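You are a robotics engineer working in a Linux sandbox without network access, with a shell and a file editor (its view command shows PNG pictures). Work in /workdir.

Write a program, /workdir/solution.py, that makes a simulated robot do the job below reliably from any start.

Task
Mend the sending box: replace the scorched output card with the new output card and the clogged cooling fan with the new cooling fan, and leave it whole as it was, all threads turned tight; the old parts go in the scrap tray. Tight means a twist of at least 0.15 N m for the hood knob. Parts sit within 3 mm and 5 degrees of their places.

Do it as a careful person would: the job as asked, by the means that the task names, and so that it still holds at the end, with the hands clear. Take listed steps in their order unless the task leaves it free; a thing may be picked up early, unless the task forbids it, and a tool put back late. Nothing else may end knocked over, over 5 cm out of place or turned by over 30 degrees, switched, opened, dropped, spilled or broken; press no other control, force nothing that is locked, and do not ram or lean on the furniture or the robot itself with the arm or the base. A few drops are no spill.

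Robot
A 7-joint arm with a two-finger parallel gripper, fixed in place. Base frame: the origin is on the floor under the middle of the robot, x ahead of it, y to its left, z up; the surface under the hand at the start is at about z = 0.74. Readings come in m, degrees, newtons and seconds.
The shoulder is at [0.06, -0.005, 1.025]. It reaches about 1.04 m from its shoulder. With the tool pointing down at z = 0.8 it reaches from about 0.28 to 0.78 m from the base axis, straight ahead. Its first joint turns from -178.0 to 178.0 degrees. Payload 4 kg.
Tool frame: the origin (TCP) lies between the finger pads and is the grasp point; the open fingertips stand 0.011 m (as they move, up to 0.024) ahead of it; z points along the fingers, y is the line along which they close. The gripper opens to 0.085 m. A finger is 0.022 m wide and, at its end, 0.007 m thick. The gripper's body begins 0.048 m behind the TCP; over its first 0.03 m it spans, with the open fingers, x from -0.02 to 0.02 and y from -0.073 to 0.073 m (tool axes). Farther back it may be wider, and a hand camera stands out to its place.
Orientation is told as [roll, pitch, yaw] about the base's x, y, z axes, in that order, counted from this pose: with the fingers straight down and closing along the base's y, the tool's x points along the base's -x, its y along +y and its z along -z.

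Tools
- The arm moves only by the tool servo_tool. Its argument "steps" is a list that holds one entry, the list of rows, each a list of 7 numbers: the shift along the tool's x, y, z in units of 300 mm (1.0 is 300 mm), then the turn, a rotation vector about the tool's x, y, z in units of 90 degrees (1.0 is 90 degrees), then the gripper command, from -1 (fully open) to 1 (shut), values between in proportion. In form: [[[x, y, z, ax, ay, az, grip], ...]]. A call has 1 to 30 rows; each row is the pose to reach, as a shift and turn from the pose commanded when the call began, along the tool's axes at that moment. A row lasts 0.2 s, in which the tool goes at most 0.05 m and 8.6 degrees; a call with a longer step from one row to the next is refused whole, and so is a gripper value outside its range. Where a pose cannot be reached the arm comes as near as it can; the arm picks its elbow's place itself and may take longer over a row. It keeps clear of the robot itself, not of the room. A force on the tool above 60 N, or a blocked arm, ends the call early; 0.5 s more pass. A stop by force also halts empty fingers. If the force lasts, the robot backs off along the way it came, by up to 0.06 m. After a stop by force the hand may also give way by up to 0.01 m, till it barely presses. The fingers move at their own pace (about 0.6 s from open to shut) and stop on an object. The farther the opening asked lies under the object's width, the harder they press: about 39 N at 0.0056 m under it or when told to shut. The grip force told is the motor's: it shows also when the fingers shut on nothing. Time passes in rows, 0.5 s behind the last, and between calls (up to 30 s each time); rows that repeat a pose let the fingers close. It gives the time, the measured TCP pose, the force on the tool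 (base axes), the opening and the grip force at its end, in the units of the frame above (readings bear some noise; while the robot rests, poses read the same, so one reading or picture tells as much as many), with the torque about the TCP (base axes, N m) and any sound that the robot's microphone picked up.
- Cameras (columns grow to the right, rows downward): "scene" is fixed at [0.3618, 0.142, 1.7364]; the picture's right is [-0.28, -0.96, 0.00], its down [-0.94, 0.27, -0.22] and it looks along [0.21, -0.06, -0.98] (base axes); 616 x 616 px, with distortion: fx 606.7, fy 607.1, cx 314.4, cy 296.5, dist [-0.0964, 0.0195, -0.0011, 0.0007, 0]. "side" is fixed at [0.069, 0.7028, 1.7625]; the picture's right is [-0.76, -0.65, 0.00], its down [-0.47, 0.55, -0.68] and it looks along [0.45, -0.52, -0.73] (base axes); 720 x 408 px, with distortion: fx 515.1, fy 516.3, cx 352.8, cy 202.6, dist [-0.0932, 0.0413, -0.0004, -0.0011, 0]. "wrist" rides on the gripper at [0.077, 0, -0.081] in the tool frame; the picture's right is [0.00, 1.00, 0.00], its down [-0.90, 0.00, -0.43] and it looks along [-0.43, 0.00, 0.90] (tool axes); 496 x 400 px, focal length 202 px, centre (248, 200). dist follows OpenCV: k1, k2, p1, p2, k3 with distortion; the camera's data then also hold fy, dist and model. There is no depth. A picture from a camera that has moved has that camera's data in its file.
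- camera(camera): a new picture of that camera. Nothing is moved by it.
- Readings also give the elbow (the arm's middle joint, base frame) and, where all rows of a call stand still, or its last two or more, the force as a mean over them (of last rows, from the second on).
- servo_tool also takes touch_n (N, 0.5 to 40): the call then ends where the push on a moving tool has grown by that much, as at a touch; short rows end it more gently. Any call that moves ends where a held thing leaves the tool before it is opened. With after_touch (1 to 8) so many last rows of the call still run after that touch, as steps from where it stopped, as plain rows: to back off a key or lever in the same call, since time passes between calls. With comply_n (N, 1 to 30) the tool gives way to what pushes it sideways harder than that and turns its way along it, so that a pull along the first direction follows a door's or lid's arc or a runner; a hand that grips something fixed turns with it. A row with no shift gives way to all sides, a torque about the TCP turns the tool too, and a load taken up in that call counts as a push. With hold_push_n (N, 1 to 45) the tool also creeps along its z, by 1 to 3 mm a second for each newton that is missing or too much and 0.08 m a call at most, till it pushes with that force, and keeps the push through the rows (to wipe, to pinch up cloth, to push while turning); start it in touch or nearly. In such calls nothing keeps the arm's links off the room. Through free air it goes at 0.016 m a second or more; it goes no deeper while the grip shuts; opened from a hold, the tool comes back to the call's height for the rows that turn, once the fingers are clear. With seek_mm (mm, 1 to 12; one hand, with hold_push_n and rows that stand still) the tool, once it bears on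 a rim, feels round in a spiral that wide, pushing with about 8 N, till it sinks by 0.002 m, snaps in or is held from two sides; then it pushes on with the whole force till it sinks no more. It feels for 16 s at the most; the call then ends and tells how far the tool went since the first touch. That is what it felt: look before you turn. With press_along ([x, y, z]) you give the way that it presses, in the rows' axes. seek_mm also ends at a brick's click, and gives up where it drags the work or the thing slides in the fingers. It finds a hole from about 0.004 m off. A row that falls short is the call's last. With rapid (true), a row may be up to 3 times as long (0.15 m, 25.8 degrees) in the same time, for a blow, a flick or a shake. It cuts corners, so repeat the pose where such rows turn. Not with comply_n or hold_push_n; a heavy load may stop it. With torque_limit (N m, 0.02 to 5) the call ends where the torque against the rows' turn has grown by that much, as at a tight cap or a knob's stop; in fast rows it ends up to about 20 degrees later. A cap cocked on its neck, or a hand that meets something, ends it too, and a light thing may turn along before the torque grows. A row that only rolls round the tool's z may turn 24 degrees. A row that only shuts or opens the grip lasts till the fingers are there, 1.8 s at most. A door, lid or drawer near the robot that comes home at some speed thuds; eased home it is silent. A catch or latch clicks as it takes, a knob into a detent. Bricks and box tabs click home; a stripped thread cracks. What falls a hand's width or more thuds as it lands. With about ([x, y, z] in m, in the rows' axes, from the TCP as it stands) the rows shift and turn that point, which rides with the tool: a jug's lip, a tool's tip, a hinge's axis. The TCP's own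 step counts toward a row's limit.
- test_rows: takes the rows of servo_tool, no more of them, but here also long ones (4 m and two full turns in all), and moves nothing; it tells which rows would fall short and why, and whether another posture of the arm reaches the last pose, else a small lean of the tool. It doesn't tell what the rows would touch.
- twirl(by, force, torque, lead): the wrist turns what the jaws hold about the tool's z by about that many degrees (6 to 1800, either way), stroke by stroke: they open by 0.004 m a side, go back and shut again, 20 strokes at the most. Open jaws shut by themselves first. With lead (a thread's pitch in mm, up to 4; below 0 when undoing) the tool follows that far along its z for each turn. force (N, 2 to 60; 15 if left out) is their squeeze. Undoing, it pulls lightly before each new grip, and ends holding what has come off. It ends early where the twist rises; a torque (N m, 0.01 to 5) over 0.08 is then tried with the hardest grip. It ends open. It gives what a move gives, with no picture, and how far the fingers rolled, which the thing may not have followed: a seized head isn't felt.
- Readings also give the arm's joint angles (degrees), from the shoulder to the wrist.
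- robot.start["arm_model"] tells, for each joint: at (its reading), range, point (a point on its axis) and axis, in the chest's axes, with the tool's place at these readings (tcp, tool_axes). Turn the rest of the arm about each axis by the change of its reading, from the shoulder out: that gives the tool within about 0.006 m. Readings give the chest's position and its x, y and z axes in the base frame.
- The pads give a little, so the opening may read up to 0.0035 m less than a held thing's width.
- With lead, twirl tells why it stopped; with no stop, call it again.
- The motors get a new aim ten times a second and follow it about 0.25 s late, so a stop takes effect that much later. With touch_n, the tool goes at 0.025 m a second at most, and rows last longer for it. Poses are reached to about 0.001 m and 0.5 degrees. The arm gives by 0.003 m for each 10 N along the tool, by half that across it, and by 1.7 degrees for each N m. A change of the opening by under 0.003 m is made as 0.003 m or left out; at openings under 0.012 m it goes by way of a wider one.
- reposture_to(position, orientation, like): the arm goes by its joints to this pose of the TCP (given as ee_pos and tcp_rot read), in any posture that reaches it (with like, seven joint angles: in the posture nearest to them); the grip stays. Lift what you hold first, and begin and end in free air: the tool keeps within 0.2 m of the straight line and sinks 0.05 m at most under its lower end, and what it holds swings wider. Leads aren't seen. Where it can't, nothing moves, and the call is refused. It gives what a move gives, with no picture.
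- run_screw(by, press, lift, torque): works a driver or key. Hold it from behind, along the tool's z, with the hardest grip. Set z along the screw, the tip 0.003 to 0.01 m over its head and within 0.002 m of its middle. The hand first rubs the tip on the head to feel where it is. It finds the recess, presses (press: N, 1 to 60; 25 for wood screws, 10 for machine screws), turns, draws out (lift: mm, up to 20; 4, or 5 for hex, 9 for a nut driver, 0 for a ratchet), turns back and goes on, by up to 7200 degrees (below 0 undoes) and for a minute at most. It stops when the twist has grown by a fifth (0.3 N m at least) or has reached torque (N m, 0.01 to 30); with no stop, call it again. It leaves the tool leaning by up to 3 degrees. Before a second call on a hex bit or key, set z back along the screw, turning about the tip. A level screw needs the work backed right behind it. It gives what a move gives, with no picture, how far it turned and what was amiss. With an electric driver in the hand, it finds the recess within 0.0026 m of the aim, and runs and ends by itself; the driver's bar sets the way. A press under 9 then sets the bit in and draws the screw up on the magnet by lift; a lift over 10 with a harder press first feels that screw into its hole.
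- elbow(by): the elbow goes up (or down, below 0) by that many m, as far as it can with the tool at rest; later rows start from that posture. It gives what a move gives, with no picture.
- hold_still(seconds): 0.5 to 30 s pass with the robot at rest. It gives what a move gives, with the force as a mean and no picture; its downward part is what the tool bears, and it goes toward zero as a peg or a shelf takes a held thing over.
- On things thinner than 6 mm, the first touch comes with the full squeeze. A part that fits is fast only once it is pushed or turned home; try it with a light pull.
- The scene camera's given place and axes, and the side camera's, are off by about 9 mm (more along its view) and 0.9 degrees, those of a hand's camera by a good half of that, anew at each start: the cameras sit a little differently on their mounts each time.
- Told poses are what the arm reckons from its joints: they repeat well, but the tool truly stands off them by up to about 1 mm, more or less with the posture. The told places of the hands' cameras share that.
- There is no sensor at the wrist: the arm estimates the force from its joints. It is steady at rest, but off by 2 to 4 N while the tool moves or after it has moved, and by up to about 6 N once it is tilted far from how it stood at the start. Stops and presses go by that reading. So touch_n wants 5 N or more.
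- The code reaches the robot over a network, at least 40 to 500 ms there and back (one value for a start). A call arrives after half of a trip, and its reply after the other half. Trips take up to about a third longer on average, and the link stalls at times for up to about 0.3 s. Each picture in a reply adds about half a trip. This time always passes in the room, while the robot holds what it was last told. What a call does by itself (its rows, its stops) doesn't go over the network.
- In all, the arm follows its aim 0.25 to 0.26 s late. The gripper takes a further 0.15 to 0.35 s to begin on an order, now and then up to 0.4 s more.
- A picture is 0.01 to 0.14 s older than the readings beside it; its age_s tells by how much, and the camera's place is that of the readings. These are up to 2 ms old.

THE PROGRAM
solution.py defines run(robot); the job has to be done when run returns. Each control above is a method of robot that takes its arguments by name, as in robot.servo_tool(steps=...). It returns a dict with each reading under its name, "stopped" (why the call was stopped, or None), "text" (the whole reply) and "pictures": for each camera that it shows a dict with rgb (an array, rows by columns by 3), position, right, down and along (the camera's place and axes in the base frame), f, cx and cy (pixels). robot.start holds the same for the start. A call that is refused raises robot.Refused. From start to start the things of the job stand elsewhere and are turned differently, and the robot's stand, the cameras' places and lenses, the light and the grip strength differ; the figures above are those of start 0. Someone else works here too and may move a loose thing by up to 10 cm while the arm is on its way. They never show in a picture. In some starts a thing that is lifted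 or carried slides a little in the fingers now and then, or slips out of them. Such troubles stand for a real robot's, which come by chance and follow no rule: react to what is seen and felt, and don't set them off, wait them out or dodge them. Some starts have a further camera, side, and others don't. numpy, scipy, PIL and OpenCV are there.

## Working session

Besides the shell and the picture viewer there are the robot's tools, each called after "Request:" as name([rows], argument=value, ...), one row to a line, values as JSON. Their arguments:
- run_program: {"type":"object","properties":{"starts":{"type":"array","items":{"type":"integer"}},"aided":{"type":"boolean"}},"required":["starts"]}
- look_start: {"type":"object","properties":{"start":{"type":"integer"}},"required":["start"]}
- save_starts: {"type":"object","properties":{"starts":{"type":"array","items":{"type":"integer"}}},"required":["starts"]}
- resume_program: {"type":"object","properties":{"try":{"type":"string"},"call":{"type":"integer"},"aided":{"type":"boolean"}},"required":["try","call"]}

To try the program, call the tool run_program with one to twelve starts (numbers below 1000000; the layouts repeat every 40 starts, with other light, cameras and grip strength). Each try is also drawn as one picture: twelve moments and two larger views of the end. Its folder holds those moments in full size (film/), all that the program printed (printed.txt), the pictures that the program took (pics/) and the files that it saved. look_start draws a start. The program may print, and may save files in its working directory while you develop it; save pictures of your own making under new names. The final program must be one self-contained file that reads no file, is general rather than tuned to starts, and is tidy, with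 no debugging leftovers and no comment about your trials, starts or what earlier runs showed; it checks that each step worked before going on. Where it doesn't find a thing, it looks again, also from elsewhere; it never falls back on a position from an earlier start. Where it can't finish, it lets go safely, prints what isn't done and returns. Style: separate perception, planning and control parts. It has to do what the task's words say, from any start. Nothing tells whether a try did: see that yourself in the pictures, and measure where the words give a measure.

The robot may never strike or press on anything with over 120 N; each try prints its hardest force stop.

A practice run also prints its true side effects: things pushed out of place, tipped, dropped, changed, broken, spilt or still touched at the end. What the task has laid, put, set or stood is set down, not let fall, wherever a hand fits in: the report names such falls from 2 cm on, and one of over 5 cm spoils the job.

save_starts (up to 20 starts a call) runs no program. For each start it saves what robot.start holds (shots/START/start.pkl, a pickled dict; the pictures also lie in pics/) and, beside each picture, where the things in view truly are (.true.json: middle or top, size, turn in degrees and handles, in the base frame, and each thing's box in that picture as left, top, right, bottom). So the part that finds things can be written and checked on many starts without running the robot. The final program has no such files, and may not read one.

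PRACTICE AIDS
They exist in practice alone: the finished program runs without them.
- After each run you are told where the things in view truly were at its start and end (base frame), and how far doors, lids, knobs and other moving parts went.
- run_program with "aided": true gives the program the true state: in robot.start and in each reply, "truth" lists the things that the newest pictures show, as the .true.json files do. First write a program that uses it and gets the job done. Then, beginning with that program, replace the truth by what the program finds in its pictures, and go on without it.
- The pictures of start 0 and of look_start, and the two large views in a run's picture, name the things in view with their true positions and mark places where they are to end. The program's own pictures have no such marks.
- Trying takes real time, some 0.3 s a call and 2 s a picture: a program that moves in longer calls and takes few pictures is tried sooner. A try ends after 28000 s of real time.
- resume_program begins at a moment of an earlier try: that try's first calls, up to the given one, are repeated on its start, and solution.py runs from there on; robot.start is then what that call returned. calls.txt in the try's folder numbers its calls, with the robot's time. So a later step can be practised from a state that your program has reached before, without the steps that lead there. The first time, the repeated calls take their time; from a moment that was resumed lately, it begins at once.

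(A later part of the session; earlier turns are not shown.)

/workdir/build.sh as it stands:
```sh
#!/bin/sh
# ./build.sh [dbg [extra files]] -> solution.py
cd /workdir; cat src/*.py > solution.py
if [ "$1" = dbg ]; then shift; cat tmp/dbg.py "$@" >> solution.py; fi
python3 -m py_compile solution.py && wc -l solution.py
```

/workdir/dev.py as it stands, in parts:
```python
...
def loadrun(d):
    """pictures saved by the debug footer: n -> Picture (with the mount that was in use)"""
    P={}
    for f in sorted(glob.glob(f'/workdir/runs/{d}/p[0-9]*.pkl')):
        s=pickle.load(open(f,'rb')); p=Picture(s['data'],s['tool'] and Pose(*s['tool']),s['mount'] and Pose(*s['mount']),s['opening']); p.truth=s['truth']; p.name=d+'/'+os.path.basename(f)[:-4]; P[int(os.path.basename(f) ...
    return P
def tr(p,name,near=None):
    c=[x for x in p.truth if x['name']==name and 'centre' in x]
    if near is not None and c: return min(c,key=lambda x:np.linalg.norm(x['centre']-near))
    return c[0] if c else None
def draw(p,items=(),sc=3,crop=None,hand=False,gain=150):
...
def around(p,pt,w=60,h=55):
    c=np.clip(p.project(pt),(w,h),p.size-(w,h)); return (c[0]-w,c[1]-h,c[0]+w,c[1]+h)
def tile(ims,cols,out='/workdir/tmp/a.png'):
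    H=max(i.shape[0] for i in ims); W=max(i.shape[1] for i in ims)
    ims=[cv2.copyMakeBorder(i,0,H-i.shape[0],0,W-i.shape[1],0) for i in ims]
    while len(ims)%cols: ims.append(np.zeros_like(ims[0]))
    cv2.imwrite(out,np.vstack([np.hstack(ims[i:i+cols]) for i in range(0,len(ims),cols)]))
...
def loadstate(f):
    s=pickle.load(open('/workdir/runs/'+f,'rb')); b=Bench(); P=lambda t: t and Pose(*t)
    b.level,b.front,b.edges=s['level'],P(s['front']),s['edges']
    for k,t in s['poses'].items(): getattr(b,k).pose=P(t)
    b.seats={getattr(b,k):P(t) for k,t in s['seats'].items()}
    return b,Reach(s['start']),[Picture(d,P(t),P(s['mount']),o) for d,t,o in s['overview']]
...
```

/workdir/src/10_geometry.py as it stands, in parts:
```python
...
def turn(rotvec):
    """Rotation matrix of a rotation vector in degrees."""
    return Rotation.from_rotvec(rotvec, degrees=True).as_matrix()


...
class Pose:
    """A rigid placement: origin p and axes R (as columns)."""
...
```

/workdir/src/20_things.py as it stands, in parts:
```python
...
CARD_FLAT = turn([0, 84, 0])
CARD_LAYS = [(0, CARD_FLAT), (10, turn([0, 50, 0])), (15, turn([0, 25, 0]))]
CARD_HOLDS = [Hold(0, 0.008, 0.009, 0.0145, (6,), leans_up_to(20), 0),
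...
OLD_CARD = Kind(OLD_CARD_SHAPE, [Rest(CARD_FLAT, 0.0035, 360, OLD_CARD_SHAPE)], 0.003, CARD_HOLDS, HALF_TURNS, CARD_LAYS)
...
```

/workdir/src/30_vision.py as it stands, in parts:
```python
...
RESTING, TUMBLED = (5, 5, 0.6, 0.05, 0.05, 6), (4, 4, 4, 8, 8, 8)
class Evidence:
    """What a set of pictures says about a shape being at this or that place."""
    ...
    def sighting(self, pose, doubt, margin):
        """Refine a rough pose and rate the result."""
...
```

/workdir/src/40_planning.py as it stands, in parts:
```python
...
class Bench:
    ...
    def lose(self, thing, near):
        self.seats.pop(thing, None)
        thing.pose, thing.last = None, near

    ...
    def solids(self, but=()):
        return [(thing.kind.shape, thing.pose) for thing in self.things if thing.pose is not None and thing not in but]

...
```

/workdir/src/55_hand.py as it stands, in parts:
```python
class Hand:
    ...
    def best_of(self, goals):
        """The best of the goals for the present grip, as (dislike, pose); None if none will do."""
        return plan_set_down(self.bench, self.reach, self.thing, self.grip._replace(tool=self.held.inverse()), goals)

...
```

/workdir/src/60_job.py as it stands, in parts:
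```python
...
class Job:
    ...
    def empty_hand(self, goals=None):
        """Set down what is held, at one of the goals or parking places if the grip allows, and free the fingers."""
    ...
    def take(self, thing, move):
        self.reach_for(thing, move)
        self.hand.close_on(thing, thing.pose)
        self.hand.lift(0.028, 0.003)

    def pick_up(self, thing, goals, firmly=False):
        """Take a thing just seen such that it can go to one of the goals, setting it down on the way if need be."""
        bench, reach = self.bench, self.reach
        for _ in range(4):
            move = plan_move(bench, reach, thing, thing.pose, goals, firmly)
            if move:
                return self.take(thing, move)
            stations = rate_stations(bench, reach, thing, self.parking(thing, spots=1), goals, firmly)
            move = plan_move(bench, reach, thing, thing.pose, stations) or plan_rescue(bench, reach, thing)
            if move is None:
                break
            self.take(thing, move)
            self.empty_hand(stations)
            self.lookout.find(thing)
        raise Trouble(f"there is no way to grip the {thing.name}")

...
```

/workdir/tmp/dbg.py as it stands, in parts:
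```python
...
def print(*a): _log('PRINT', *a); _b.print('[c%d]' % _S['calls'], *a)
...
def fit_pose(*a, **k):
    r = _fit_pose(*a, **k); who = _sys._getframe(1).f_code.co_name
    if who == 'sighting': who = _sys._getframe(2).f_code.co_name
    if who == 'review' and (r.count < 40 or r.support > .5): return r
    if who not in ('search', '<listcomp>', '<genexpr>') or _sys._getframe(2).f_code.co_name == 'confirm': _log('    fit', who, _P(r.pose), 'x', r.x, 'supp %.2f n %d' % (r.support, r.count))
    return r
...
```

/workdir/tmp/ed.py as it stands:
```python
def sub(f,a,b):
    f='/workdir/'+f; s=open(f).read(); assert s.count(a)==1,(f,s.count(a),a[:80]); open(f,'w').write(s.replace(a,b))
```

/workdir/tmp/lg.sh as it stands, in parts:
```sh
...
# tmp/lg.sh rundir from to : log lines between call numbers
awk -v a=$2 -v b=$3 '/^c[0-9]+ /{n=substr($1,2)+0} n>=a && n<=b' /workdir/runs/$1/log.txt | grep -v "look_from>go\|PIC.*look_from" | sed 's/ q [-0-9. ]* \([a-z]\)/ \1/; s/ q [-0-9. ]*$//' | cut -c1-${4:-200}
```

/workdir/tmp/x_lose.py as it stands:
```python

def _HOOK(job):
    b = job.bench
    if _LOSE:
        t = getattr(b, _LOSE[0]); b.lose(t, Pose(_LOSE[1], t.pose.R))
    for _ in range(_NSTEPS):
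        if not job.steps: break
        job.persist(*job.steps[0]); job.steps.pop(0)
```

```bash
cd /workdir && grep -v "look_from>go\|PIC" runs/030_start43/log.txt | cut -c1-170 | head -40; cat runs/029_start57/printed.txt | head -2 | cut -c1-100; cat > tmp/r.py <<'E'
_RESUME='/workdir/runs/029_start57/state_c57.pkl'; _LOSE=('old_card',(.738,-.111,.877)); _NSTEPS=1
E
./build.sh dbg tmp/r.py tmp/x_lose.py
```

```text
    fit measure_box [575.3 -20.7 738.1] y0.8 t0.1 x [ 0.67 -0.18 -0.26  0.12  0.09  0.31] supp 0.94 n 1148
    search OLD_CARD [611.4  58.3 741.9] y-89.2 t84.0 score 0.00 supp 0.25 13.1s
    fit search_tumbled [549.3  25.3 848.6] y0.7 t7.4 x [ 0.03 -0.45 -4.43 -6.57  3.39  0.43] supp 0.29 n 268
    fit search_tumbled [550.7  27.5 773.1] y-175.0 t51.6 x [ 0.16 -1.22 -6.25 -1.23  1.04  0.83] supp 0.36 n 118
    fit search_tumbled [549.4  18.2 795.6] y-178.3 t164.6 x [-0.01 -0.04  3.31 -9.1  -0.18 -1.36] supp 0.30 n 235
    fit search_tumbled [551.9  16.4 782.2] y-1.4 t58.2 x [ 1.36 -0.81  2.87  0.3  -0.55 -1.85] supp 0.61 n 137
    fit search_tumbled [550.2  18.9 798. ] y1.5 t162.3 x [ 0.14 -1.95  4.78  2.19 -2.01 -2.01] supp 0.35 n 236
    fit search_tumbled [550.   27.2 774.1] y-170.3 t61.6 x [-0.69 -1.29 -2.78 -6.92  3.54  5.77] supp 0.44 n 106
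    fit search_tumbled [549.6  19.9 792.8] y-179.1 t159.7 x [-0.3  -3.37  1.61 -2.25 -0.76 -0.7 ] supp 0.31 n 228
    fit search_tumbled [ 487.6 -175.8  768. ] y-154.4 t25.6 x [ 2.38 -1.96 -1.3   3.18 -6.19 -1.18] supp 0.31 n 89
    fit search_tumbled [ 490.9 -189.6  771.6] y37.9 t69.4 x [ 1.94 -0.11  0.3   7.52  3.35 -1.23] supp 0.56 n 50
    fit search_tumbled [ 493.  -184.1  778.4] y-140.4 t73.5 x [ 1.43  0.72  0.22  0.21 11.11 -6.86] supp 0.40 n 62
    fit search_tumbled [ 491.9 -187.6  775.1] y-140.1 t67.9 x [ 0.26  0.26 -0.33  9.08  0.51  0.98] supp 0.44 n 70
    fit search_tumbled [ 488.5 -185.5  773.4] y-159.5 t159.4 x [-1.85 -0.57  0.64  1.58  2.38  3.38] supp 0.38 n 39
    fit search_tumbled [ 489.5 -179.2  777.9] y-157.2 t154.3 x [-0.36 -1.97  4.43  9.65  1.66 -2.95] supp 0.52 n 29
    fit search_tumbled [ 501.8 -169.   799.2] y17.9 t161.6 x [ 0.93  0.98  3.64 -0.68  3.03  3.02] supp 0.59 n 37
    fit search_tumbled [ 501.7 -178.7  802.2] y49.7 t88.7 x [ 0.61 -2.39  4.22 10.86  3.92  6.07] supp 0.41 n 44
    fit search_tumbled [ 497.4 -160.1  803.1] y38.0 t29.5 x [ 1.28 -2.21  2.29  3.27  1.88  1.55] supp 0.35 n 54
    fit search_tumbled [ 496.5 -174.2  794.2] y41.4 t93.1 x [-0.45  1.04  3.09  6.42  3.45 -3.72] supp 0.24 n 41
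    fit search_tumbled [ 498.2 -172.1  793.8] y-57.8 t54.1 x [ 0.41  0.29 -0.1   1.12 -0.84  0.4 ] supp 0.30 n 54
    fit search_tumbled [ 503.5 -165.1  802.3] y-162.2 t161.1 x [ 0.35  3.19  3.27 -2.73  2.48  6.13] supp 0.61 n 41
    fit search_tumbled [750.8 -25.2 821.5] y86.8 t55.9 x [ 3.76 -0.82 -3.17 -6.59  1.49  7.63] supp 0.21 n 67
    fit search_tumbled [757.6 -25.9 816. ] y74.1 t54.7 x [-2.61 -0.2   0.33  9.77  0.02 -7.95] supp 0.29 n 69
    fit search_tumbled [755.1 -12.7 811.9] y161.6 t67.3 x [-1.26  0.37 -1.23 -4.86 -0.78 -6.23] supp 0.33 n 43
    fit search_tumbled [754.4 -12.5 812.2] y-21.6 t57.3 x [-0.52 -1.01 -2.4  -4.79 -0.49 -4.28] supp 0.35 n 51
    fit search_tumbled [753.4 -20.6 819.6] y-163.6 t53.5 x [ 2.07 -1.15 -0.48 -4.58  3.34 -1.92] supp 0.31 n 64
    fit search_tumbled [755.5 -23.5 831.4] y86.7 t129.1 x [ 0.96 -1.03 -2.18 -0.54  6.55 -3.64] supp 0.25 n 73
    search_tumbled OLD_CARD [ 501.8 -169.   799.2] y17.9 t161.6 score 0.65 supp 0.59 9.3s
    search OLD_CARD [ 512.  -198.5  741.9] y-90.3 t84.0 score 0.18 supp 0.24 0.6s
    search OLD_CARD [ 498.9 -197.8  741.6] y-91.8 t84.0 score 0.14 supp 0.15 2.9s
    fit search_tumbled [ 501.6 -168.1  798.7] y23.0 t156.7 x [-0.13  0.88 -0.41  0.1   4.9   4.52] supp 0.19 n 366
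    fit search_tumbled [ 468.2 -208.4  769.2] y46.5 t81.4 x [ 1.86 -2.95 -0.83 -0.93 -1.09  5.02] supp 0.26 n 92
    fit search_tumbled [ 466.1 -199.4  755.9] y122.6 t95.7 x [-0.03  0.14  1.65 -1.58 -0.51  7.94] supp 0.35 n 54
    fit search_tumbled [ 486.1 -213.   767.6] y21.0 t54.4 x [ 3.79 -0.84 -1.31 -1.35  2.23 -1.76] supp 0.46 n 81
    fit search_tumbled [ 469.  -202.4  772. ] y-115.1 t18.9 x [-0.12 -1.59  4.77  4.19 -4.01  3.05] supp 0.26 n 100
    fit search_tumbled [ 470.4 -197.5  758.7] y-103.2 t45.8 x [ 3.13  2.42 -3.37 -6.55  1.87 -2.13] supp 0.25 n 107
    fit search_tumbled [ 468.6 -186.9  765. ] y64.5 t169.4 x [-0.21  2.18 -4.78 -0.83  7.15  1.9 ] supp 0.27 n 97
    fit search_tumbled [ 464.8 -202.8  781.3] y69.9 t76.9 x [-1.33  0.4   3.47  0.34 -4.79  5.15] supp 0.39 n 83
    fit search_tumbled [ 471.6 -211.7  775.2] y-36.6 t99.3 x [ 2.3   1.6  -2.56 -0.02 -0.55  6.84] supp 0.28 n 50
    fit search_tumbled [ 468.5 -201.8  769.6] y-108.1 t55.0 x [ 1.12 -1.2   3.46  0.87  2.75  9.23] supp 0.27 n 111
[c71] put the scorched card in the scrap tray: injected drop of scorched card
[c95] put the scorched card in the scrap tray: there is no way to grip the scorched card
2105 solution.py
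```

Request:
resume_program(try="029_start57", call=71, aided=true)

```text
start 57: the program ran to its end; ended at 2249 s after 567 calls; force stops 0; side effects: none; picture: runs/031_start57/film.png
truly, at the start (base frame, m): cooling fan middle [0.635, 0.167, 0.765], turned 79.0 degrees; sending box hood middle [0.725, 0.03, 0.787], turned -90.0 degrees; output card middle [0.824, 0.198, 0.766], turned -80.0 degrees; hood knob middle [0.725, 0.03, 0.835], turned -90.0 degrees; scrap tray top [0.73, -0.205, 0.744], turned -90.0 degrees; sending box middle [0.725, 0.03, 0.788], turned -90.0 degrees
truly, at the end (base frame, m): 
[c96] put the scorched card in the scrap tray: the held thing slipped out of the fingers
[c210] put the scorched card in the scrap tray: there is no way to grip the scorched card
[c314] put the scorched card in the scrap tray: there is no way to grip the scorched card
[c418] put the scorched card in the scrap tray: there is no way to grip the scorched card
[c522] put the scorched card in the scrap tray: there is no way to grip the scorched card
[c564] put the scorched card in the scrap tray: the held thing slipped out of the fingers
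[c564] Giving up: could not put the scorched card in the scrap tray. Not done: put the scorched card in the scrap tray; fit the new card; put the clogged fan in the scrap tray; fit the new fan; put the hood back; screw the hood knob on tight.
```

```bash
cd /workdir && sed -i "s/if who not in ('search', '<listcomp>', '<genexpr>') or/if who not in ('search', 'search_tumbled', '<listcomp>', '<genexpr>') or/" tmp/dbg.py; grep -v "look_from>go\|PIC\|fit search_t" runs/030_start43/log.txt | cut -c1-150 | head -22; echo; grep -v "look_from>go\|PIC\|fit search_t" runs/031_start57/log.txt | sed 's/ q [-0-9. ]* \([a-z]\)/ \1/; s/ q [-0-9. ]*$//' | cut -c1-190 | head -90
```

```text
    fit measure_box [575.3 -20.7 738.1] y0.8 t0.1 x [ 0.67 -0.18 -0.26  0.12  0.09  0.31] supp 0.94 n 1148
    search OLD_CARD [611.4  58.3 741.9] y-89.2 t84.0 score 0.00 supp 0.25 13.1s
    search_tumbled OLD_CARD [ 501.8 -169.   799.2] y17.9 t161.6 score 0.65 supp 0.59 9.3s
    search OLD_CARD [ 512.  -198.5  741.9] y-90.3 t84.0 score 0.18 supp 0.24 0.6s
    search OLD_CARD [ 498.9 -197.8  741.6] y-91.8 t84.0 score 0.14 supp 0.15 2.9s
    search_tumbled OLD_CARD [ 465.7 -206.3  766.8] y106.1 t133.5 score 0.56 supp 0.39 21.9s
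    search OLD_CARD [524.9  25.4 741.9] y9.9 t84.0 score 0.00 supp 0.00 0.7s
    search OLD_CARD [524.9  22.4 741.9] y-0.0 t84.0 score 0.00 supp 0.00 3.2s
    search_tumbled OLD_CARD [549.7  23.4 777.3] y1.8 t15.5 score 0.58 supp 0.58 21.7s
    plan_move scorched card w 8/26 dislike 33 yaw 92 lean [ 5.4  -2.04] 0.4s
c33 t459 _job_work>_HOOK>scrap>pick_up>take>reach_for>go [0.5467, 0.0134, 0.8542] [-2.0, -5.2, 91.7] F [-0.6, -0.7, -0.7] w 0.0257 0.0 q 17.4 49.4 -70
    fit <genexpr> [549.3  23.4 777.3] y1.8 t15.4 x [-0.37 -0.06 -0.08 -0.01  0.52 -0.02] supp 0.56 n 32
    fit <genexpr> [549.6  23.6 777.5] y1.8 t15.6 x [-0.03  0.1   0.12  0.14 -0.01  0.06] supp 0.59 n 315
c35 t461 _job_work>_HOOK>scrap>pick_up>take>reach_for>close_in [0.5471, 0.0145, 0.8395] [-2.0, -5.2, 91.7] F [-1.1, -0.4, -0.8] w 0.0257 0.0 q 16.8 47
c36 t463 _job_work>_HOOK>scrap>pick_up>take>reach_for>close_in>feel [0.5481, 0.0182, 0.8098] [-2.1, -5.7, 91.9] F [-0.7, -0.8, -1.0] w 0.0257 0.1 q 15
c37 t464 _job_work>_HOOK>scrap>pick_up>take>reach_for>close_in>move [0.5483, 0.0182, 0.8103] [-2.2, -5.6, 91.9] F [-0.7, -0.6, -0.9] w 0.0257 0.1 q 15
c38 t465 _job_work>_HOOK>scrap>pick_up>take>close_on>close_on>set_opening [0.547, 0.0182, 0.8092] [-1.8, -5.7, 91.6] F [-2.8, -0.4, -0.9] w 0.0079 23.
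c39 t468 _job_work>_HOOK>scrap>pick_up>take>lift [0.5488, 0.018, 0.8377] [-2.2, -5.6, 91.9] F [-0.2, -0.9, -1.8] w 0.0079 22.6 q 16.5 47.0 -69.2 
c40 t475 _job_work>_HOOK>scrap>go [0.6164, -0.2422, 0.8723] [25.2, 8.9, -175.2] F [-1.2, -1.4, 0.6] w 0.0079 22.9 q 13.1 36.7 1.0 
    fit <genexpr> [ 579.4 -255.3  738.1] y-179.7 t0.1 x [-2.51  0.51 -0.62  0.    0.   -0.1 ] supp 0.96 n 97
    fit <genexpr> [ 581.9 -255.6  738.9] y-179.5 t0.1 x [-0.05  0.24  0.23  0.07  0.01  0.06] supp 0.80 n 649
c42 t477 _job_work>_HOOK>scrap>lower>go [0.6159, -0.2415, 0.8277] [25.2, 8.9, -175.2] F [-1.9, -2.0, 0.6] w 0.0079 23.0 q 14.5 30.8 -1.8 

    fit measure_box [723.9  29.5 738.6] y0.9 t0.2 x [-0.77 -0.01 -0.48 -0.2  -0.01  0.71] supp 1.00 n 866
    search OLD_CARD [ 613.1 -263.6  742.4] y180.0 t84.0 score 0.34 supp 0.24 16.2s
    search_tumbled OLD_CARD [943.1  -7.6 773.5] y-173.6 t22.1 score 0.51 supp 0.51 9.5s
    fit review [ 558.2 -206.   739.9] y-179.5 t0.6 x [-0.43 -0.13  0.31  0.29 -0.54  0.39] supp 0.01 n 529
    search HOOD [ 549.3 -131.6  739.4] y179.7 t0.1 score 0.92 supp 0.94 0.8s
    search OLD_CARD [ 621.1 -127.5  742.7] y-85.4 t84.0 score 0.35 supp 0.21 0.7s
    search OLD_CARD [ 648.8 -127.5  742.7] y-83.0 t84.0 score 0.38 supp 0.25 3.3s
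    search_tumbled OLD_CARD [ 653.  -118.3  762.6] y89.5 t179.6 score 0.61 supp 0.92 22.2s
    plan_move scorched card None 0.0s
    plan_move scorched card None 0.0s
    plan_rescue scorched card w 2/16 dislike 6 yaw 179 lean [ 0.04 -0.  ] 0.6s
c21 t453 _job_work>_HOOK>scrap>pick_up>take>reach_for>go [0.6529, -0.1185, 0.836] [0.0, -0.2, 179.4] F [0.2, -0.6, 0.1] w 0.016 0.0
    fit <genexpr> [ 653.2 -118.7  762.7] y90.1 t178.9 x [ 0.19 -0.42  0.15 -0.07 -0.71  0.64] supp 1.00 n 50
    fit <genexpr> [ 653.  -118.3  762.6] y89.5 t179.5 x [ 0.01 -0.03  0.03 -0.01 -0.12 -0.  ] supp 0.92 n 531
c23 t455 _job_work>_HOOK>scrap>pick_up>take>reach_for>close_in [0.6528, -0.1185, 0.8211] [0.0, -0.2, 179.4] F [0.6, -0.8, -0.1] w 0.016 0.1
c24 t457 _job_work>_HOOK>scrap>pick_up>take>reach_for>close_in>feel [0.653, -0.1183, 0.7915] [0.0, -0.2, 179.4] F [-0.9, -1.8, 0.7] w 0.016 0.0
c25 t458 _job_work>_HOOK>scrap>pick_up>take>reach_for>close_in>move [0.6531, -0.1184, 0.7916] [0.0, -0.2, 179.4] F [-0.9, -1.7, 0.7] w 0.016 0.1
c26 t460 _job_work>_HOOK>scrap>pick_up>take>close_on>close_on>set_opening [0.653, -0.1183, 0.7916] [0.2, 0.3, 179.4] F [-0.1, -0.9, 0.6] w 0.002 22.4
c27 t463 _job_work>_HOOK>scrap>pick_up>take>lift [0.6528, -0.1186, 0.82] [0.2, 0.3, 179.4] F [-0.8, -0.3, 0.3] w 0.002 22.0
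c28 t468 _job_work>_HOOK>scrap>pick_up>empty_hand>lower_as_held>go [0.5697, 0.0969, 0.8266] [0.1, 0.1, 179.4] F [0.4, -0.1, -0.2] w 0.002 21.7
c29 t473 _job_work>_HOOK>scrap>pick_up>empty_hand>lower_as_held>feel [0.5703, 0.0966, 0.7916] [0.1, 0.1, 179.4] F [-0.3, -0.3, 0.2] w 0.002 22.3 stopped in row 21: TOUCH
c30 t474 _job_work>_HOOK>scrap>pick_up>empty_hand>let_go>set_opening [0.5703, 0.0966, 0.7916] [0.1, 0.1, 179.4] F [0.0, -0.2, -0.2] w 0.016 0.1
c31 t476 _job_work>_HOOK>scrap>pick_up>empty_hand>let_go [0.5699, 0.0969, 0.8364] [0.1, 0.1, 179.4] F [-0.5, -0.3, -0.6] w 0.016 0.1
    search OLD_CARD [570.6  92.9 742.5] y-84.3 t84.0 score 0.31 supp 0.23 0.8s
    search OLD_CARD [571.4  98.2 741.9] y75.8 t84.0 score 0.30 supp 0.29 2.1s
    search_tumbled OLD_CARD [570.3  96.3 762. ] y89.6 t179.6 score 0.80 supp 0.94 13.6s
    plan_move scorched card None 0.0s
    plan_move scorched card None 0.0s
    plan_rescue scorched card w 2/16 dislike 6 yaw 180 lean [-0.27  0.  ] 0.5s
c44 t532 _job_work>_HOOK>scrap>pick_up>take>reach_for>go [0.5702, 0.0967, 0.8354] [0.1, -0.1, 179.9] F [1.1, -0.8, -1.0] w 0.0168 0.2
    fit <genexpr> [570.3  96.2 762.2] y89.3 t179.3 x [-0.07 -0.08  0.2   0.71 -0.35 -0.29] supp 0.83 n 64
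    fit <genexpr> [570.3  96.2 761.9] y89.6 t179.6 x [-0.   -0.06 -0.05  0.18 -0.08 -0.05] supp 0.93 n 421
c46 t534 _job_work>_HOOK>scrap>pick_up>take>reach_for>close_in [0.5697, 0.0965, 0.8207] [0.1, -0.1, 179.4] F [0.8, 0.7, -2.1] w 0.0168 0.0
c47 t536 _job_work>_HOOK>scrap>pick_up>take>reach_for>close_in>feel [0.5698, 0.096, 0.7906] [0.1, -0.1, 179.4] F [0.0, 0.2, 0.4] w 0.0168 0.1
c48 t537 _job_work>_HOOK>scrap>pick_up>take>reach_for>close_in>move [0.5699, 0.0961, 0.7911] [0.1, 0.0, 179.4] F [0.0, 0.3, 0.3] w 0.0168 0.0
c49 t539 _job_work>_HOOK>scrap>pick_up>take>close_on>close_on>set_opening [0.5699, 0.0961, 0.7911] [0.1, 0.0, 179.4] F [0.1, 0.4, 0.3] w 0.002 22.3
c50 t542 _job_work>_HOOK>scrap>pick_up>take>lift [0.5701, 0.0968, 0.8189] [0.1, 0.0, 179.4] F [1.7, 0.2, -2.5] w 0.002 22.3
c51 t545 _job_work>_HOOK>scrap>pick_up>empty_hand>lower_as_held>go [0.5704, 0.0964, 0.8268] [0.1, 0.0, 179.4] F [0.6, -1.4, -1.0] w 0.002 21.7
c52 t550 _job_work>_HOOK>scrap>pick_up>empty_hand>lower_as_held>feel [0.5704, 0.0967, 0.7908] [0.1, 0.0, 179.4] F [1.1, -1.1, -1.5] w 0.002 21.7 stopped in row 22: TOUCH
c53 t551 _job_work>_HOOK>scrap>pick_up>empty_hand>let_go>set_opening [0.5704, 0.0967, 0.7908] [0.1, 0.0, 179.4] F [1.1, -1.0, -1.5] w 0.016 0.1
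c54 t553 _job_work>_HOOK>scrap>pick_up>empty_hand>let_go [0.5703, 0.0963, 0.8361] [0.1, 0.0, 179.4] F [0.1, -0.5, -1.5] w 0.016 0.1
    search OLD_CARD [570.2  98.6 742.5] y-90.5 t84.0 score 0.30 supp 0.26 0.8s
    search OLD_CARD [571.3  98.8 742.5] y75.3 t84.0 score 0.29 supp 0.27 2.2s
    search_tumbled OLD_CARD [570.6  96.5 761.8] y89.7 t179.7 score 0.80 supp 0.95 14.0s
    plan_move scorched card None 0.0s
    plan_move scorched card None 0.0s
    plan_rescue scorched card w 2/16 dislike 6 yaw 180 lean [-0.2  0. ] 0.6s
c67 t609 _job_work>_HOOK>scrap>pick_up>take>reach_for>go [0.5703, 0.0969, 0.8357] [0.1, -0.2, 179.8] F [0.2, 0.7, -1.6] w 0.0155 0.0
    fit <genexpr> [570.7  96.2 762. ] y89.9 t179.4 x [ 0.07 -0.34  0.19 -0.11 -0.31  0.19] supp 0.88 n 64
    fit <genexpr> [570.6  96.5 761.7] y89.6 t179.7 x [-0.01 -0.07 -0.02  0.16 -0.08 -0.07] supp 0.93 n 421
c69 t611 _job_work>_HOOK>scrap>pick_up>take>reach_for>close_in [0.5709, 0.0964, 0.8209] [0.1, -0.2, 179.8] F [0.5, -0.9, -1.2] w 0.0155 0.1
c70 t613 _job_work>_HOOK>scrap>pick_up>take>reach_for>close_in>feel [0.5703, 0.0964, 0.7905] [0.1, -0.2, 179.8] F [0.4, 1.1, -0.4] w 0.0155 0.1
c71 t614 _job_work>_HOOK>scrap>pick_up>take>reach_for>close_in>move [0.5704, 0.0964, 0.7907] [0.1, -0.2, 179.8] F [0.5, 1.1, -0.4] w 0.0155 0.1
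c72 t616 _job_work>_HOOK>scrap>pick_up>take>close_on>close_on>set_opening [0.5704, 0.0964, 0.7907] [0.1, -0.2, 179.8] F [0.4, 1.2, -0.5] w 0.002 21.7
c73 t618 _job_work>_HOOK>scrap>pick_up>take>lift [0.5709, 0.0961, 0.8186] [0.1, -0.2, 179.8] F [0.1, 0.8, -0.6] w 0.002 22.3
c74 t622 _job_work>_HOOK>scrap>pick_up>empty_hand>lower_as_held>go [0.5703, 0.0965, 0.8264] [0.1, -0.1, 179.8] F [0.9, 1.0, -1.4] w 0.002 21.3
c75 t627 _job_work>_HOOK>scrap>pick_up>empty_hand>lower_as_held>feel [0.5705, 0.0967, 0.791] [0.1, -0.2, 179.8] F [1.6, -1.0, -0.7] w 0.002 21.9 stopped in row 21: TOUCH
c76 t628 _job_work>_HOOK>scrap>pick_up>empty_hand>let_go>set_opening [0.5705, 0.0967, 0.7909] [0.1, -0.2, 179.8] F [1.7, -1.1, -0.9] w 0.016 0.1
c77 t630 _job_work>_HOOK>scrap>pick_up>empty_hand>let_go [0.5703, 0.0966, 0.8362] [0.1, -0.1, 179.8] F [-0.2, 0.2, -0.7] w 0.016 0.0
    search OLD_CARD [571.3  99.1 742.3] y77.0 t84.0 score 0.27 supp 0.31 0.8s
    search OLD_CARD [571.2  98.3 742. ] y75.2 t84.0 score 0.29 supp 0.27 2.0s
    search_tumbled OLD_CARD [570.8  96.4 762. ] y90.0 t179.7 score 0.80 supp 0.96 14.3s
    plan_move scorched card None 0.0s
    plan_move scorched card None 0.0s
    plan_rescue scorched card w 2/16 dislike 6 yaw -180 lean [-0.24 -0.  ] 0.5s
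c90 t686 _job_work>_HOOK>scrap>pick_up>take>reach_for>go [0.5705, 0.0968, 0.8361] [0.1, -0.1, 180.0] F [0.9, 0.6, -1.6] w 0.0165 0.0
    fit <genexpr> [571.   96.2 762.2] y89.5 t179.1 x [ 0.14 -0.22  0.21  0.73 -0.6  -0.48] supp 0.89 n 64
    fit <genexpr> [570.8  96.3 762. ] y89.9 t179.7 x [-0.   -0.11 -0.01  0.29 -0.11 -0.15] supp 0.93 n 423
c92 t688 _job_work>_HOOK>scrap>pick_up>take>reach_for>close_in [0.5705, 0.096, 0.8209] [0.1, -0.1, 180.0] F [0.2, 0.8, -1.5] w 0.0165 0.0
c93 t690 _job_work>_HOOK>scrap>pick_up>take>reach_for>close_in>feel [0.5709, 0.096, 0.7908] [0.1, -0.1, 180.0] F [0.5, 0.0, -0.2] w 0.0165 0.0
c94 t691 _job_work>_HOOK>scrap>pick_up>take>reach_for>close_in>move [0.5708, 0.096, 0.7907] [0.1, -0.1, 180.0] F [0.5, 0.1, -0.3] w 0.0165 0.0
c95 t693 _job_work>_HOOK>scrap>pick_up>take>close_on>close_on>set_opening [0.5708, 0.096, 0.7907] [-0.3, 0.1, 180.0] F [0.1, 0.1, -0.8] w 0.002 21.9
c96 t696 _job_work>_HOOK>scrap>pick_up>take>lift [0.5711, 0.0965, 0.819] [-0.3, 0.1, 180.0] F [-0.2, 0.2, -3.0] w 0.0 20.7 stopped in row 11: the held thing left the tool
PRINT put the scorched card in the scrap tray: the held thing slipped out of the fingers
c97 t697 _job_work>_HOOK>empty_hand>let_go>set_opening [0.571, 0.0965, 0.8189] [-0.3, 0.1, 180.0] F [-0.2, 0.1, -3.1] w 0.016 0.2
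c98 t699 _job_work>_HOOK>empty_hand>let_go [0.571, 0.0963, 0.8644] [-0.3, 0.1, 180.0] F [-0.1, 0.5, -0.6] w 0.016 0.0
    fit measure_box [724.7  29.1 739.3] y0.8 t0.3 x [ 0.84 -0.43  0.25  0.12  0.22 -0.08] supp 0.97 n 820
    search OLD_CARD [691.7 107.  742.4] y-74.2 t84.0 score 0.06 supp 0.12 7.0s
    search_tumbled OLD_CARD [570.9  96.6 762.8] y90.1 t179.6 score 0.56 supp 0.96 8.3s
    search OLD_CARD [570.3  96.4 742.4] y91.5 t84.0 score 0.28 supp 0.25 0.8s
    search OLD_CARD [571.1 104.5 743.1] y89.1 t84.0 score 0.26 supp 0.25 2.9s
    search_tumbled OLD_CARD [570.8  96.6 762. ] y90.2 t179.6 score 0.72 supp 0.97 20.0s
    plan_move scorched card None 0.0s
    plan_move scorched card None 0.0s
    plan_rescue scorched card w 2/16 dislike 6 yaw -180 lean [-0.09 -0.  ] 0.5s
c119 t786 _job_work>_HOOK>scrap>pick_up>take>reach_for>go [0.5703, 0.0964, 0.836] [-0.1, -0.1, -179.5] F [0.9, -0.3, 0.1] w 0.016 0.1
    fit <genexpr> [570.7  96.5 762. ] y89.9 t179.4 x [-0.15 -0.09  0.01  0.48 -0.07 -0.25] supp 0.93 n 56
    fit <genexpr> [570.8  96.6 762. ] y90.2 t179.6 x [-0.02 -0.03  0.01  0.09 -0.03 -0.04] supp 0.95 n 633
c121 t787 _job_work>_HOOK>scrap>pick_up>take>reach_for>close_in [0.5705, 0.0964, 0.8206] [-0.1, -0.1, -179.5] F [0.8, -0.3, -1.4] w 0.016 0.0
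c122 t789 _job_work>_HOOK>scrap>pick_up>take>reach_for>close_in>feel [0.5704, 0.0967, 0.7907] [-0.1, 0.0, 180.0] F [0.4, -0.4, 0.2] w 0.016 0.0
```

View /workdir/runs/031_start57/film.png

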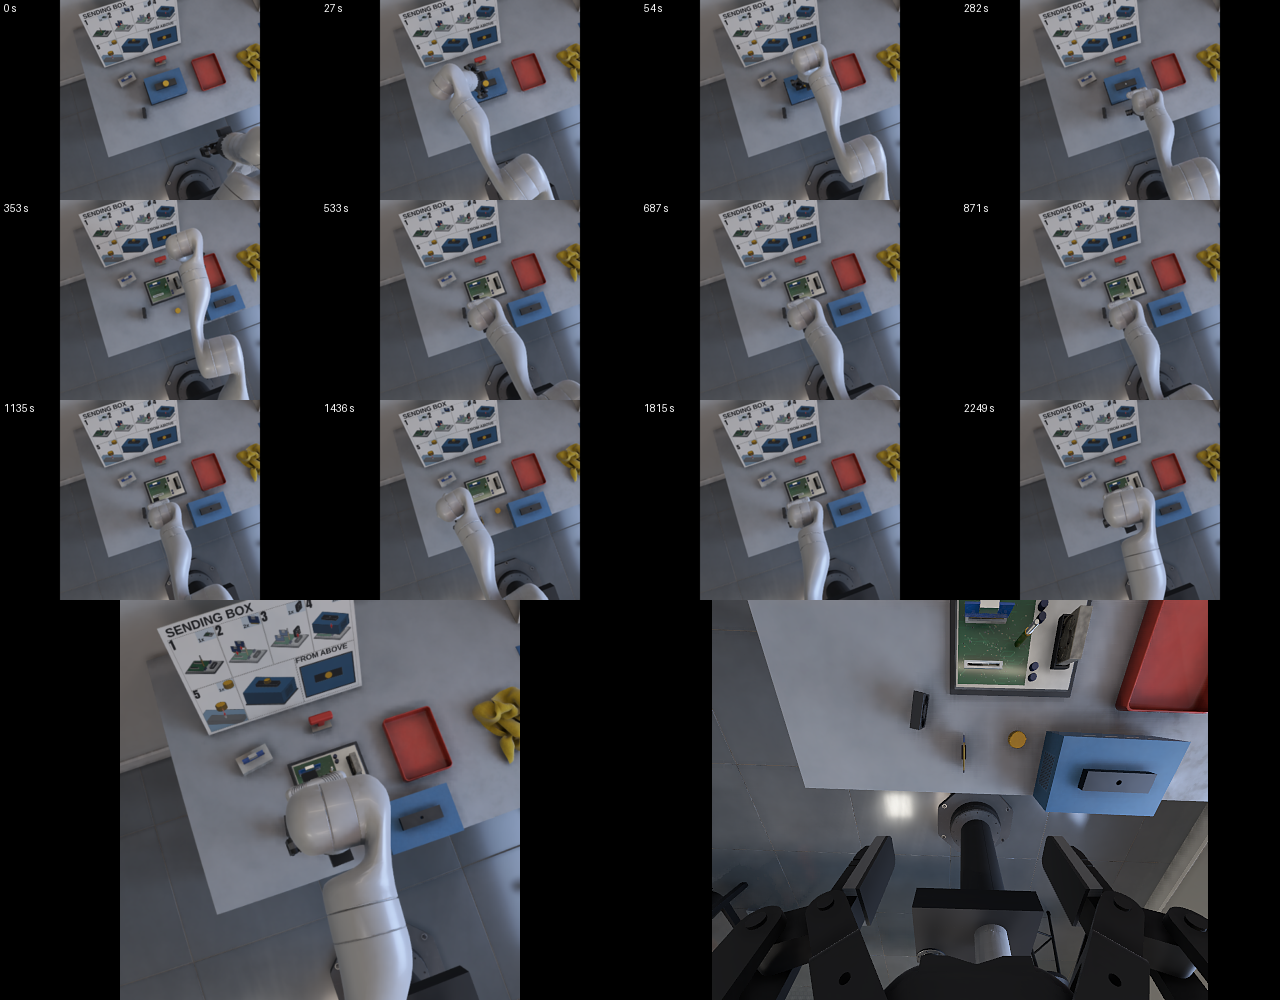

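```bash
cd /workdir && cat > tmp/t.py <<'E'
from dev import *
d='030_start43'; b,r,ov=loadstate('029_start43/state_c54.pkl'); P=loadrun(d); print(list(P))
seat=b.old_card.pose; b.lose(b.old_card,None); ks=sorted(P)
print(tr(P[16],'scorched output card'))
pics=[P[k] for k in range(11,17)]
ev=Evidence(pics+[P[k] for k in (1,2,3,4)],OLD_CARD.shape,b.solids())
ims=[]
for g in (Pose([.5497,.0234,.7773],turn([15.5,0,0])@seat.R),Pose([.549,.021,.784],turn([12,0,0])@seat.R)):
    s=ev.sighting(g,TUMBLED,.003); print(s.pose.p,s.pose.tilt,s.score,s.support)
    ims+=[draw(p,[(s.shape,s.pose)],sc=2.6,crop=around(p,s.pose.p,48,42)) for p in pics]
ims+=[draw(p,[],sc=2.6,crop=around(p,s.pose.p,48,42),gain=220) for p in pics]
tile(ims,6)
E
./py tmp/t.py
```

```text
[0, 1, 2, 3, 4, 5, 6, 7, 8, 9, 10, 11, 12, 13, 14, 15, 16, 17, 18, 19, 20, 21, 22, 23, 24]
{'name': 'scorched output card', 'centre': [0.549, 0.021, 0.784], 'size': [0.056, 0.008, 0.045], 'yaw': -89.0, 'tilt': 12, 'foot_top_z': [0.756, 0.812]}
[0.55  0.023 0.777] 14.988273409582147 0.5797263315563136 0.592057761732852
[0.549 0.021 0.784] 12.866311507926564 0.5771661314837909 0.5665914221218962
```

View /workdir/tmp/a.png

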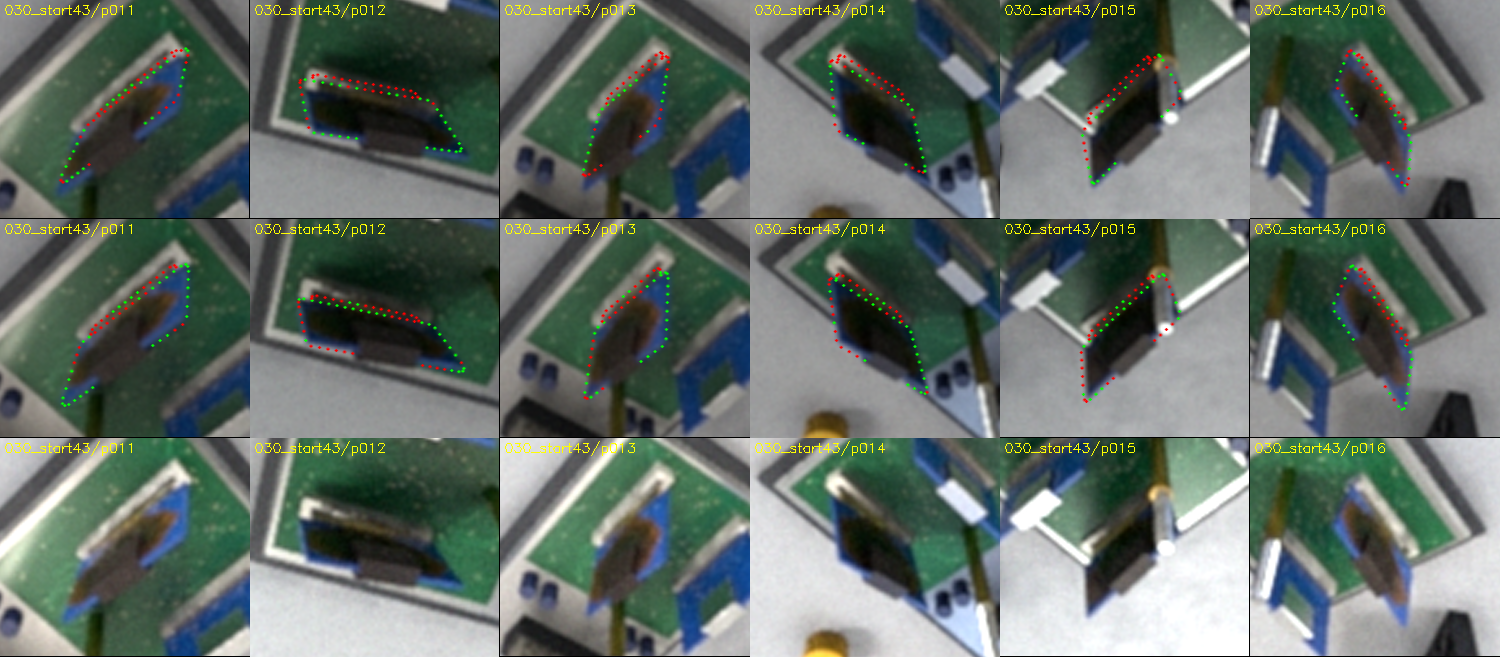

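```bash
cd /workdir && cat > tmp/e1.py <<'E'
from ed import sub
sub('src/20_things.py','''CARD_LAYS = [(0, CARD_FLAT), (10, turn([0, 50, 0])), (15, turn([0, 25, 0]))]''','''CARD_LAYS = [(dislike, turn([0, tilt, 0])) for dislike, tilt in ((0, 84), (10, 50), (15, 25), (10, 130), (15, 155))]''')
sub('src/60_job.py','''            self.take(thing, move)
            self.empty_hand(stations)
''','''            self.take(thing, move)
            if not firmly and self.hand.best_of(goals):
                return
            self.empty_hand(stations)
''')
E
./py tmp/e1.py; cat > tmp/r.py <<'E'
_RESUME='/workdir/runs/029_start45/state_c181.pkl'; _LOSE=('new_fan',(.657,-.019,.882)); _NSTEPS=1
E
./build.sh dbg tmp/r.py tmp/x_lose.py
```

```text
2107 solution.py
```

Request:
resume_program(try="029_start45", call=195, aided=true)

```text
start 45: the program ran to its end; ended at 1172 s after 155 calls; force stops 0; side effects: none; picture: runs/032_start45/film.png
truly, at the start (base frame, m): cooling fan middle [0.617, 0.221, 0.765], turned -119.0 degrees; sending box hood middle [0.675, -0.07, 0.787], turned -90.0 degrees; output card middle [0.792, 0.17, 0.766], turned -73.0 degrees; hood knob middle [0.675, -0.07, 0.835], turned -90.0 degrees; scrap tray top [0.68, -0.305, 0.744], turned -90.0 degrees
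truly, at the end (base frame, m): cooling fan middle [0.675, -0.131, 0.78], turned 90.0 degrees; sending box hood middle [0.508, -0.305, 0.78], turned -90.0 degrees; output card middle [0.701, -0.023, 0.779], turned -90.0 degrees; output card middle [0.648, -0.023, 0.779], turned -90.0 degrees; hood knob middle [0.544, -0.09, 0.748], turned -91.0 degrees; scorched output card middle [0.646, -0.305, 0.747], turned 90.0 degrees; clogged cooling fan middle [0.719, -0.274, 0.769], turned -3.0 degrees; scrap tray top [0.68, -0.305, 0.744], turned -90.0 degrees; sending box middle [0.675, -0.069, 0.788], turned -90.0 degrees; module puller middle [0.81, -0.09, 0.772], turned 180.0 degrees; scrap tray middle [0.68, -0.305, 0.755], turned -90.0 degrees; sending box leaflet middle [0.975, -0.154, 0.873], turned -90.0 degrees; spares holder middle [0.791, 0.17, 0.751], turned -73.0 degrees
[c154] The box is mended.
```

```bash
cd /workdir && grep -v "look_from>go\|PIC\|fit search_t\|genexpr" runs/032_start45/log.txt | sed 's/ q [-0-9. ]* \([a-z]\)/ \1/; s/ q [-0-9. ]*$//; s/_job_work>_HOOK>//' | grep "search_t\|plan_\|PRINT\|close_on\|let_go>set\|height_over\|TOUCH" | cut -c1-170 | head -70
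```

```text
    search_tumbled NEW_FAN [669.7 -25.7 781.6] y-82.4 t176.2 score 0.84 supp 0.46 6.6s
    search_tumbled NEW_FAN [670.3 -26.9 779.4] y98.6 t179.9 score 0.80 supp 0.39 22.4s
    search_tumbled NEW_FAN [670.3 -26.7 778.8] y-124.6 t90.9 score 0.76 supp 0.45 19.0s
    search_tumbled NEW_FAN [ 581.4 -275.6  782. ] y164.0 t85.8 score 0.48 supp 0.34 20.4s
    search_tumbled NEW_FAN [670.4 -26.3 778.7] y-55.6 t90.6 score 0.82 supp 0.46 4.7s
    search_tumbled NEW_FAN [ 637.2 -122.5  750.7] y89.7 t88.2 score 0.24 supp 0.39 10.9s
    search_tumbled NEW_FAN [670.  -26.8 779.2] y98.7 t179.8 score 0.79 supp 0.46 17.0s
    search_tumbled NEW_FAN [ 583.9 -273.7  765.3] y-89.6 t166.8 score 0.52 supp 0.41 16.4s
    search_tumbled NEW_FAN [ 586.6 -261.8  780.5] y-99.3 t42.7 score 0.73 supp 0.52 4.0s
    search_tumbled NEW_FAN [ 582.6 -275.1  771.6] y-130.6 t102.5 score 0.51 supp 0.32 11.2s
    search_tumbled NEW_FAN [669.5 -25.7 777.8] y-81.9 t4.3 score 0.71 supp 0.48 10.1s
    plan_move new fan None 0.3s
    plan_move new fan None 0.4s
    plan_rescue new fan w 14/20 dislike 70 yaw 98 lean [-10.49   2.68] 8.2s
c125 t1096 fit_part>fetch>pick_up>take>close_on>close_on>set_opening [0.6745, -0.0461, 0.8204] [2.7, 9.3, 99.8] F [3.5, 0.3, 1.6] w 0.0151 25.9
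c128 t1110 fit_part>fetch>pick_up>empty_hand>park>lower>feel [0.553, -0.0013, 0.8057] [-0.1, 10.9, -179.9] F [0.1, -0.5, -0.1] w 0.0149 26.1 stopped in row 22: TOUCH
    height_over -1.2 off [0.5  0.63]
c129 t1112 fit_part>fetch>pick_up>empty_hand>park>let_go>set_opening [0.553, -0.0021, 0.8055] [-0.1, 10.8, -179.9] F [0.9, -1.0, -0.5] w 0.02 0.0
    plan_move new fan w 50/66 dislike 3 yaw -90 lean [-0. -0.] 0.1s
c140 t1138 fit_part>fetch>pick_up>take>close_on>close_on>set_opening [0.5336, -0.0008, 0.7867] [0.1, -0.1, -89.7] F [2.1, -0.3, 0.3] w 0.05 25.8
c148 t1158 fit_part>sink_fan>feel [0.6759, -0.1309, 0.8019] [0.0, -0.2, 90.1] F [1.9, -0.5, -0.1] w 0.05 25.4 stopped in row 13: TOUCH
    height_over -0.3 off [-0.42  0.17]
c149 t1160 fit_part>let_go>set_opening [0.676, -0.1309, 0.8019] [0.0, -0.2, 90.2] F [2.0, -0.5, -0.6] w 0.0659 0.0
PRINT The box is mended.
```

```bash
cd /workdir && cat > tmp/t.py <<'E'
import glob,re,collections
D=collections.defaultdict(list)
for f in glob.glob('/workdir/runs/02[67]_*/log.txt'):
    L=open(f).read().splitlines(); who=''
    for l in L:
        if ' PIC ' in l: who=l.split()[3].split('>'); who=[w for w in who if w not in('look_from','overview')][-1]
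        m=re.match(r'\s+search (\w+) .* score (\S+) supp (\S+)',l)
        if m: D[m[1],who].append((round(float(m[2])+float(m[3]),2),float(m[2]),float(m[3])))
for k,v in sorted(D.items()): print(k,len(v),sorted(v)[:7])
E
./py tmp/t.py
```

```text
('BOX', 'inspect_inside') 17 [(1.22, 0.66, 0.56), (1.43, 0.61, 0.82), (1.44, 0.63, 0.81), (1.44, 0.63, 0.81), (1.45, 0.63, 0.82), (1.46, 0.64, 0.82), (1.46, 0.64, 0.82)]
('CLOSED_BOX', 'discover_box') 32 [(1.81, 0.95, 0.86), (1.86, 0.99, 0.87), (1.88, 0.99, 0.89), (1.88, 0.99, 0.89), (1.9, 1.0, 0.9), (1.9, 1.0, 0.9), (1.91, 0.95, 0.96)]
('HOOD', 'find') 1 [(2.0, 1.0, 1.0)]
('HOOD', 'inspect') 17 [(1.08, 0.52, 0.56), (1.08, 0.52, 0.56), (1.89, 1.0, 0.89), (1.9, 1.0, 0.9), (1.9, 1.0, 0.9), (1.9, 1.0, 0.9), (1.91, 0.98, 0.93)]
('KNOB', 'find') 7 [(0.11, 0.11, 0.0), (0.13, 0.09, 0.04), (1.58, 0.95, 0.63), (1.76, 1.0, 0.76), (1.81, 1.0, 0.81), (1.83, 1.0, 0.83), (1.87, 1.0, 0.87)]
('KNOB', 'inspect') 33 [(0.14, 0.12, 0.02), (0.14, 0.12, 0.02), (0.15, 0.15, 0.0), (0.15, 0.15, 0.0), (1.63, 0.97, 0.66), (1.63, 0.97, 0.66), (1.65, 0.99, 0.66)]
('NEW_CARD', 'find') 4 [(0.6, 0.39, 0.21), (0.8, 0.67, 0.13), (1.17, 0.46, 0.71), (1.41, 0.62, 0.79)]
('NEW_CARD', 'find_parts') 16 [(1.12, 0.64, 0.48), (1.31, 0.71, 0.6), (1.39, 0.61, 0.78), (1.43, 0.7, 0.73), (1.44, 0.66, 0.78), (1.51, 0.77, 0.74), (1.65, 0.7, 0.95)]
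('NEW_CARD', 'inspect') 24 [(0.53, 0.36, 0.17), (0.53, 0.36, 0.17), (0.57, 0.4, 0.17), (0.57, 0.4, 0.17), (0.62, 0.5, 0.12), (0.62, 0.5, 0.12), (0.72, 0.35, 0.37)]
('NEW_FAN', 'find') 2 [(1.89, 0.9, 0.99), (1.98, 0.98, 1.0)]
('NEW_FAN', 'find_parts') 16 [(1.68, 0.78, 0.9), (1.74, 0.76, 0.98), (1.82, 0.82, 1.0), (1.83, 0.84, 0.99), (1.86, 0.86, 1.0), (1.86, 0.87, 0.99), (1.86, 0.88, 0.98)]
('NEW_FAN', 'inspect') 20 [(0.92, 0.22, 0.7), (0.92, 0.22, 0.7), (1.79, 0.82, 0.97), (1.83, 0.85, 0.98), (1.87, 0.9, 0.97), (1.87, 0.9, 0.97), (1.87, 0.91, 0.96)]
('OLD_CARD', 'inspect') 15 [(1.4, 0.6, 0.8), (1.41, 0.76, 0.65), (1.46, 0.67, 0.79), (1.46, 0.67, 0.79), (1.47, 0.63, 0.84), (1.47, 0.65, 0.82), (1.47, 0.66, 0.81)]
('OLD_FAN', 'find') 3 [(1.25, 0.39, 0.86), (1.34, 0.37, 0.97), (1.55, 0.71, 0.84)]
('OLD_FAN', 'inspect') 32 [(0.88, 0.2, 0.68), (0.88, 0.2, 0.68), (0.98, 0.21, 0.77), (0.98, 0.21, 0.77), (1.07, 0.43, 0.64), (1.07, 0.43, 0.64), (1.07, 0.47, 0.6)]
('PULLER', 'find_parts') 16 [(1.73, 0.92, 0.81), (1.74, 0.88, 0.86), (1.75, 0.9, 0.85), (1.78, 0.89, 0.89), (1.78, 0.91, 0.87), (1.78, 0.92, 0.86), (1.8, 0.91, 0.89)]
('TRAY', 'find_parts') 16 [(1.87, 1.0, 0.87), (1.89, 1.0, 0.89), (1.91, 1.0, 0.91), (1.93, 0.98, 0.95), (1.94, 0.98, 0.96), (1.96, 1.0, 0.96), (1.96, 1.0, 0.96)]
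```

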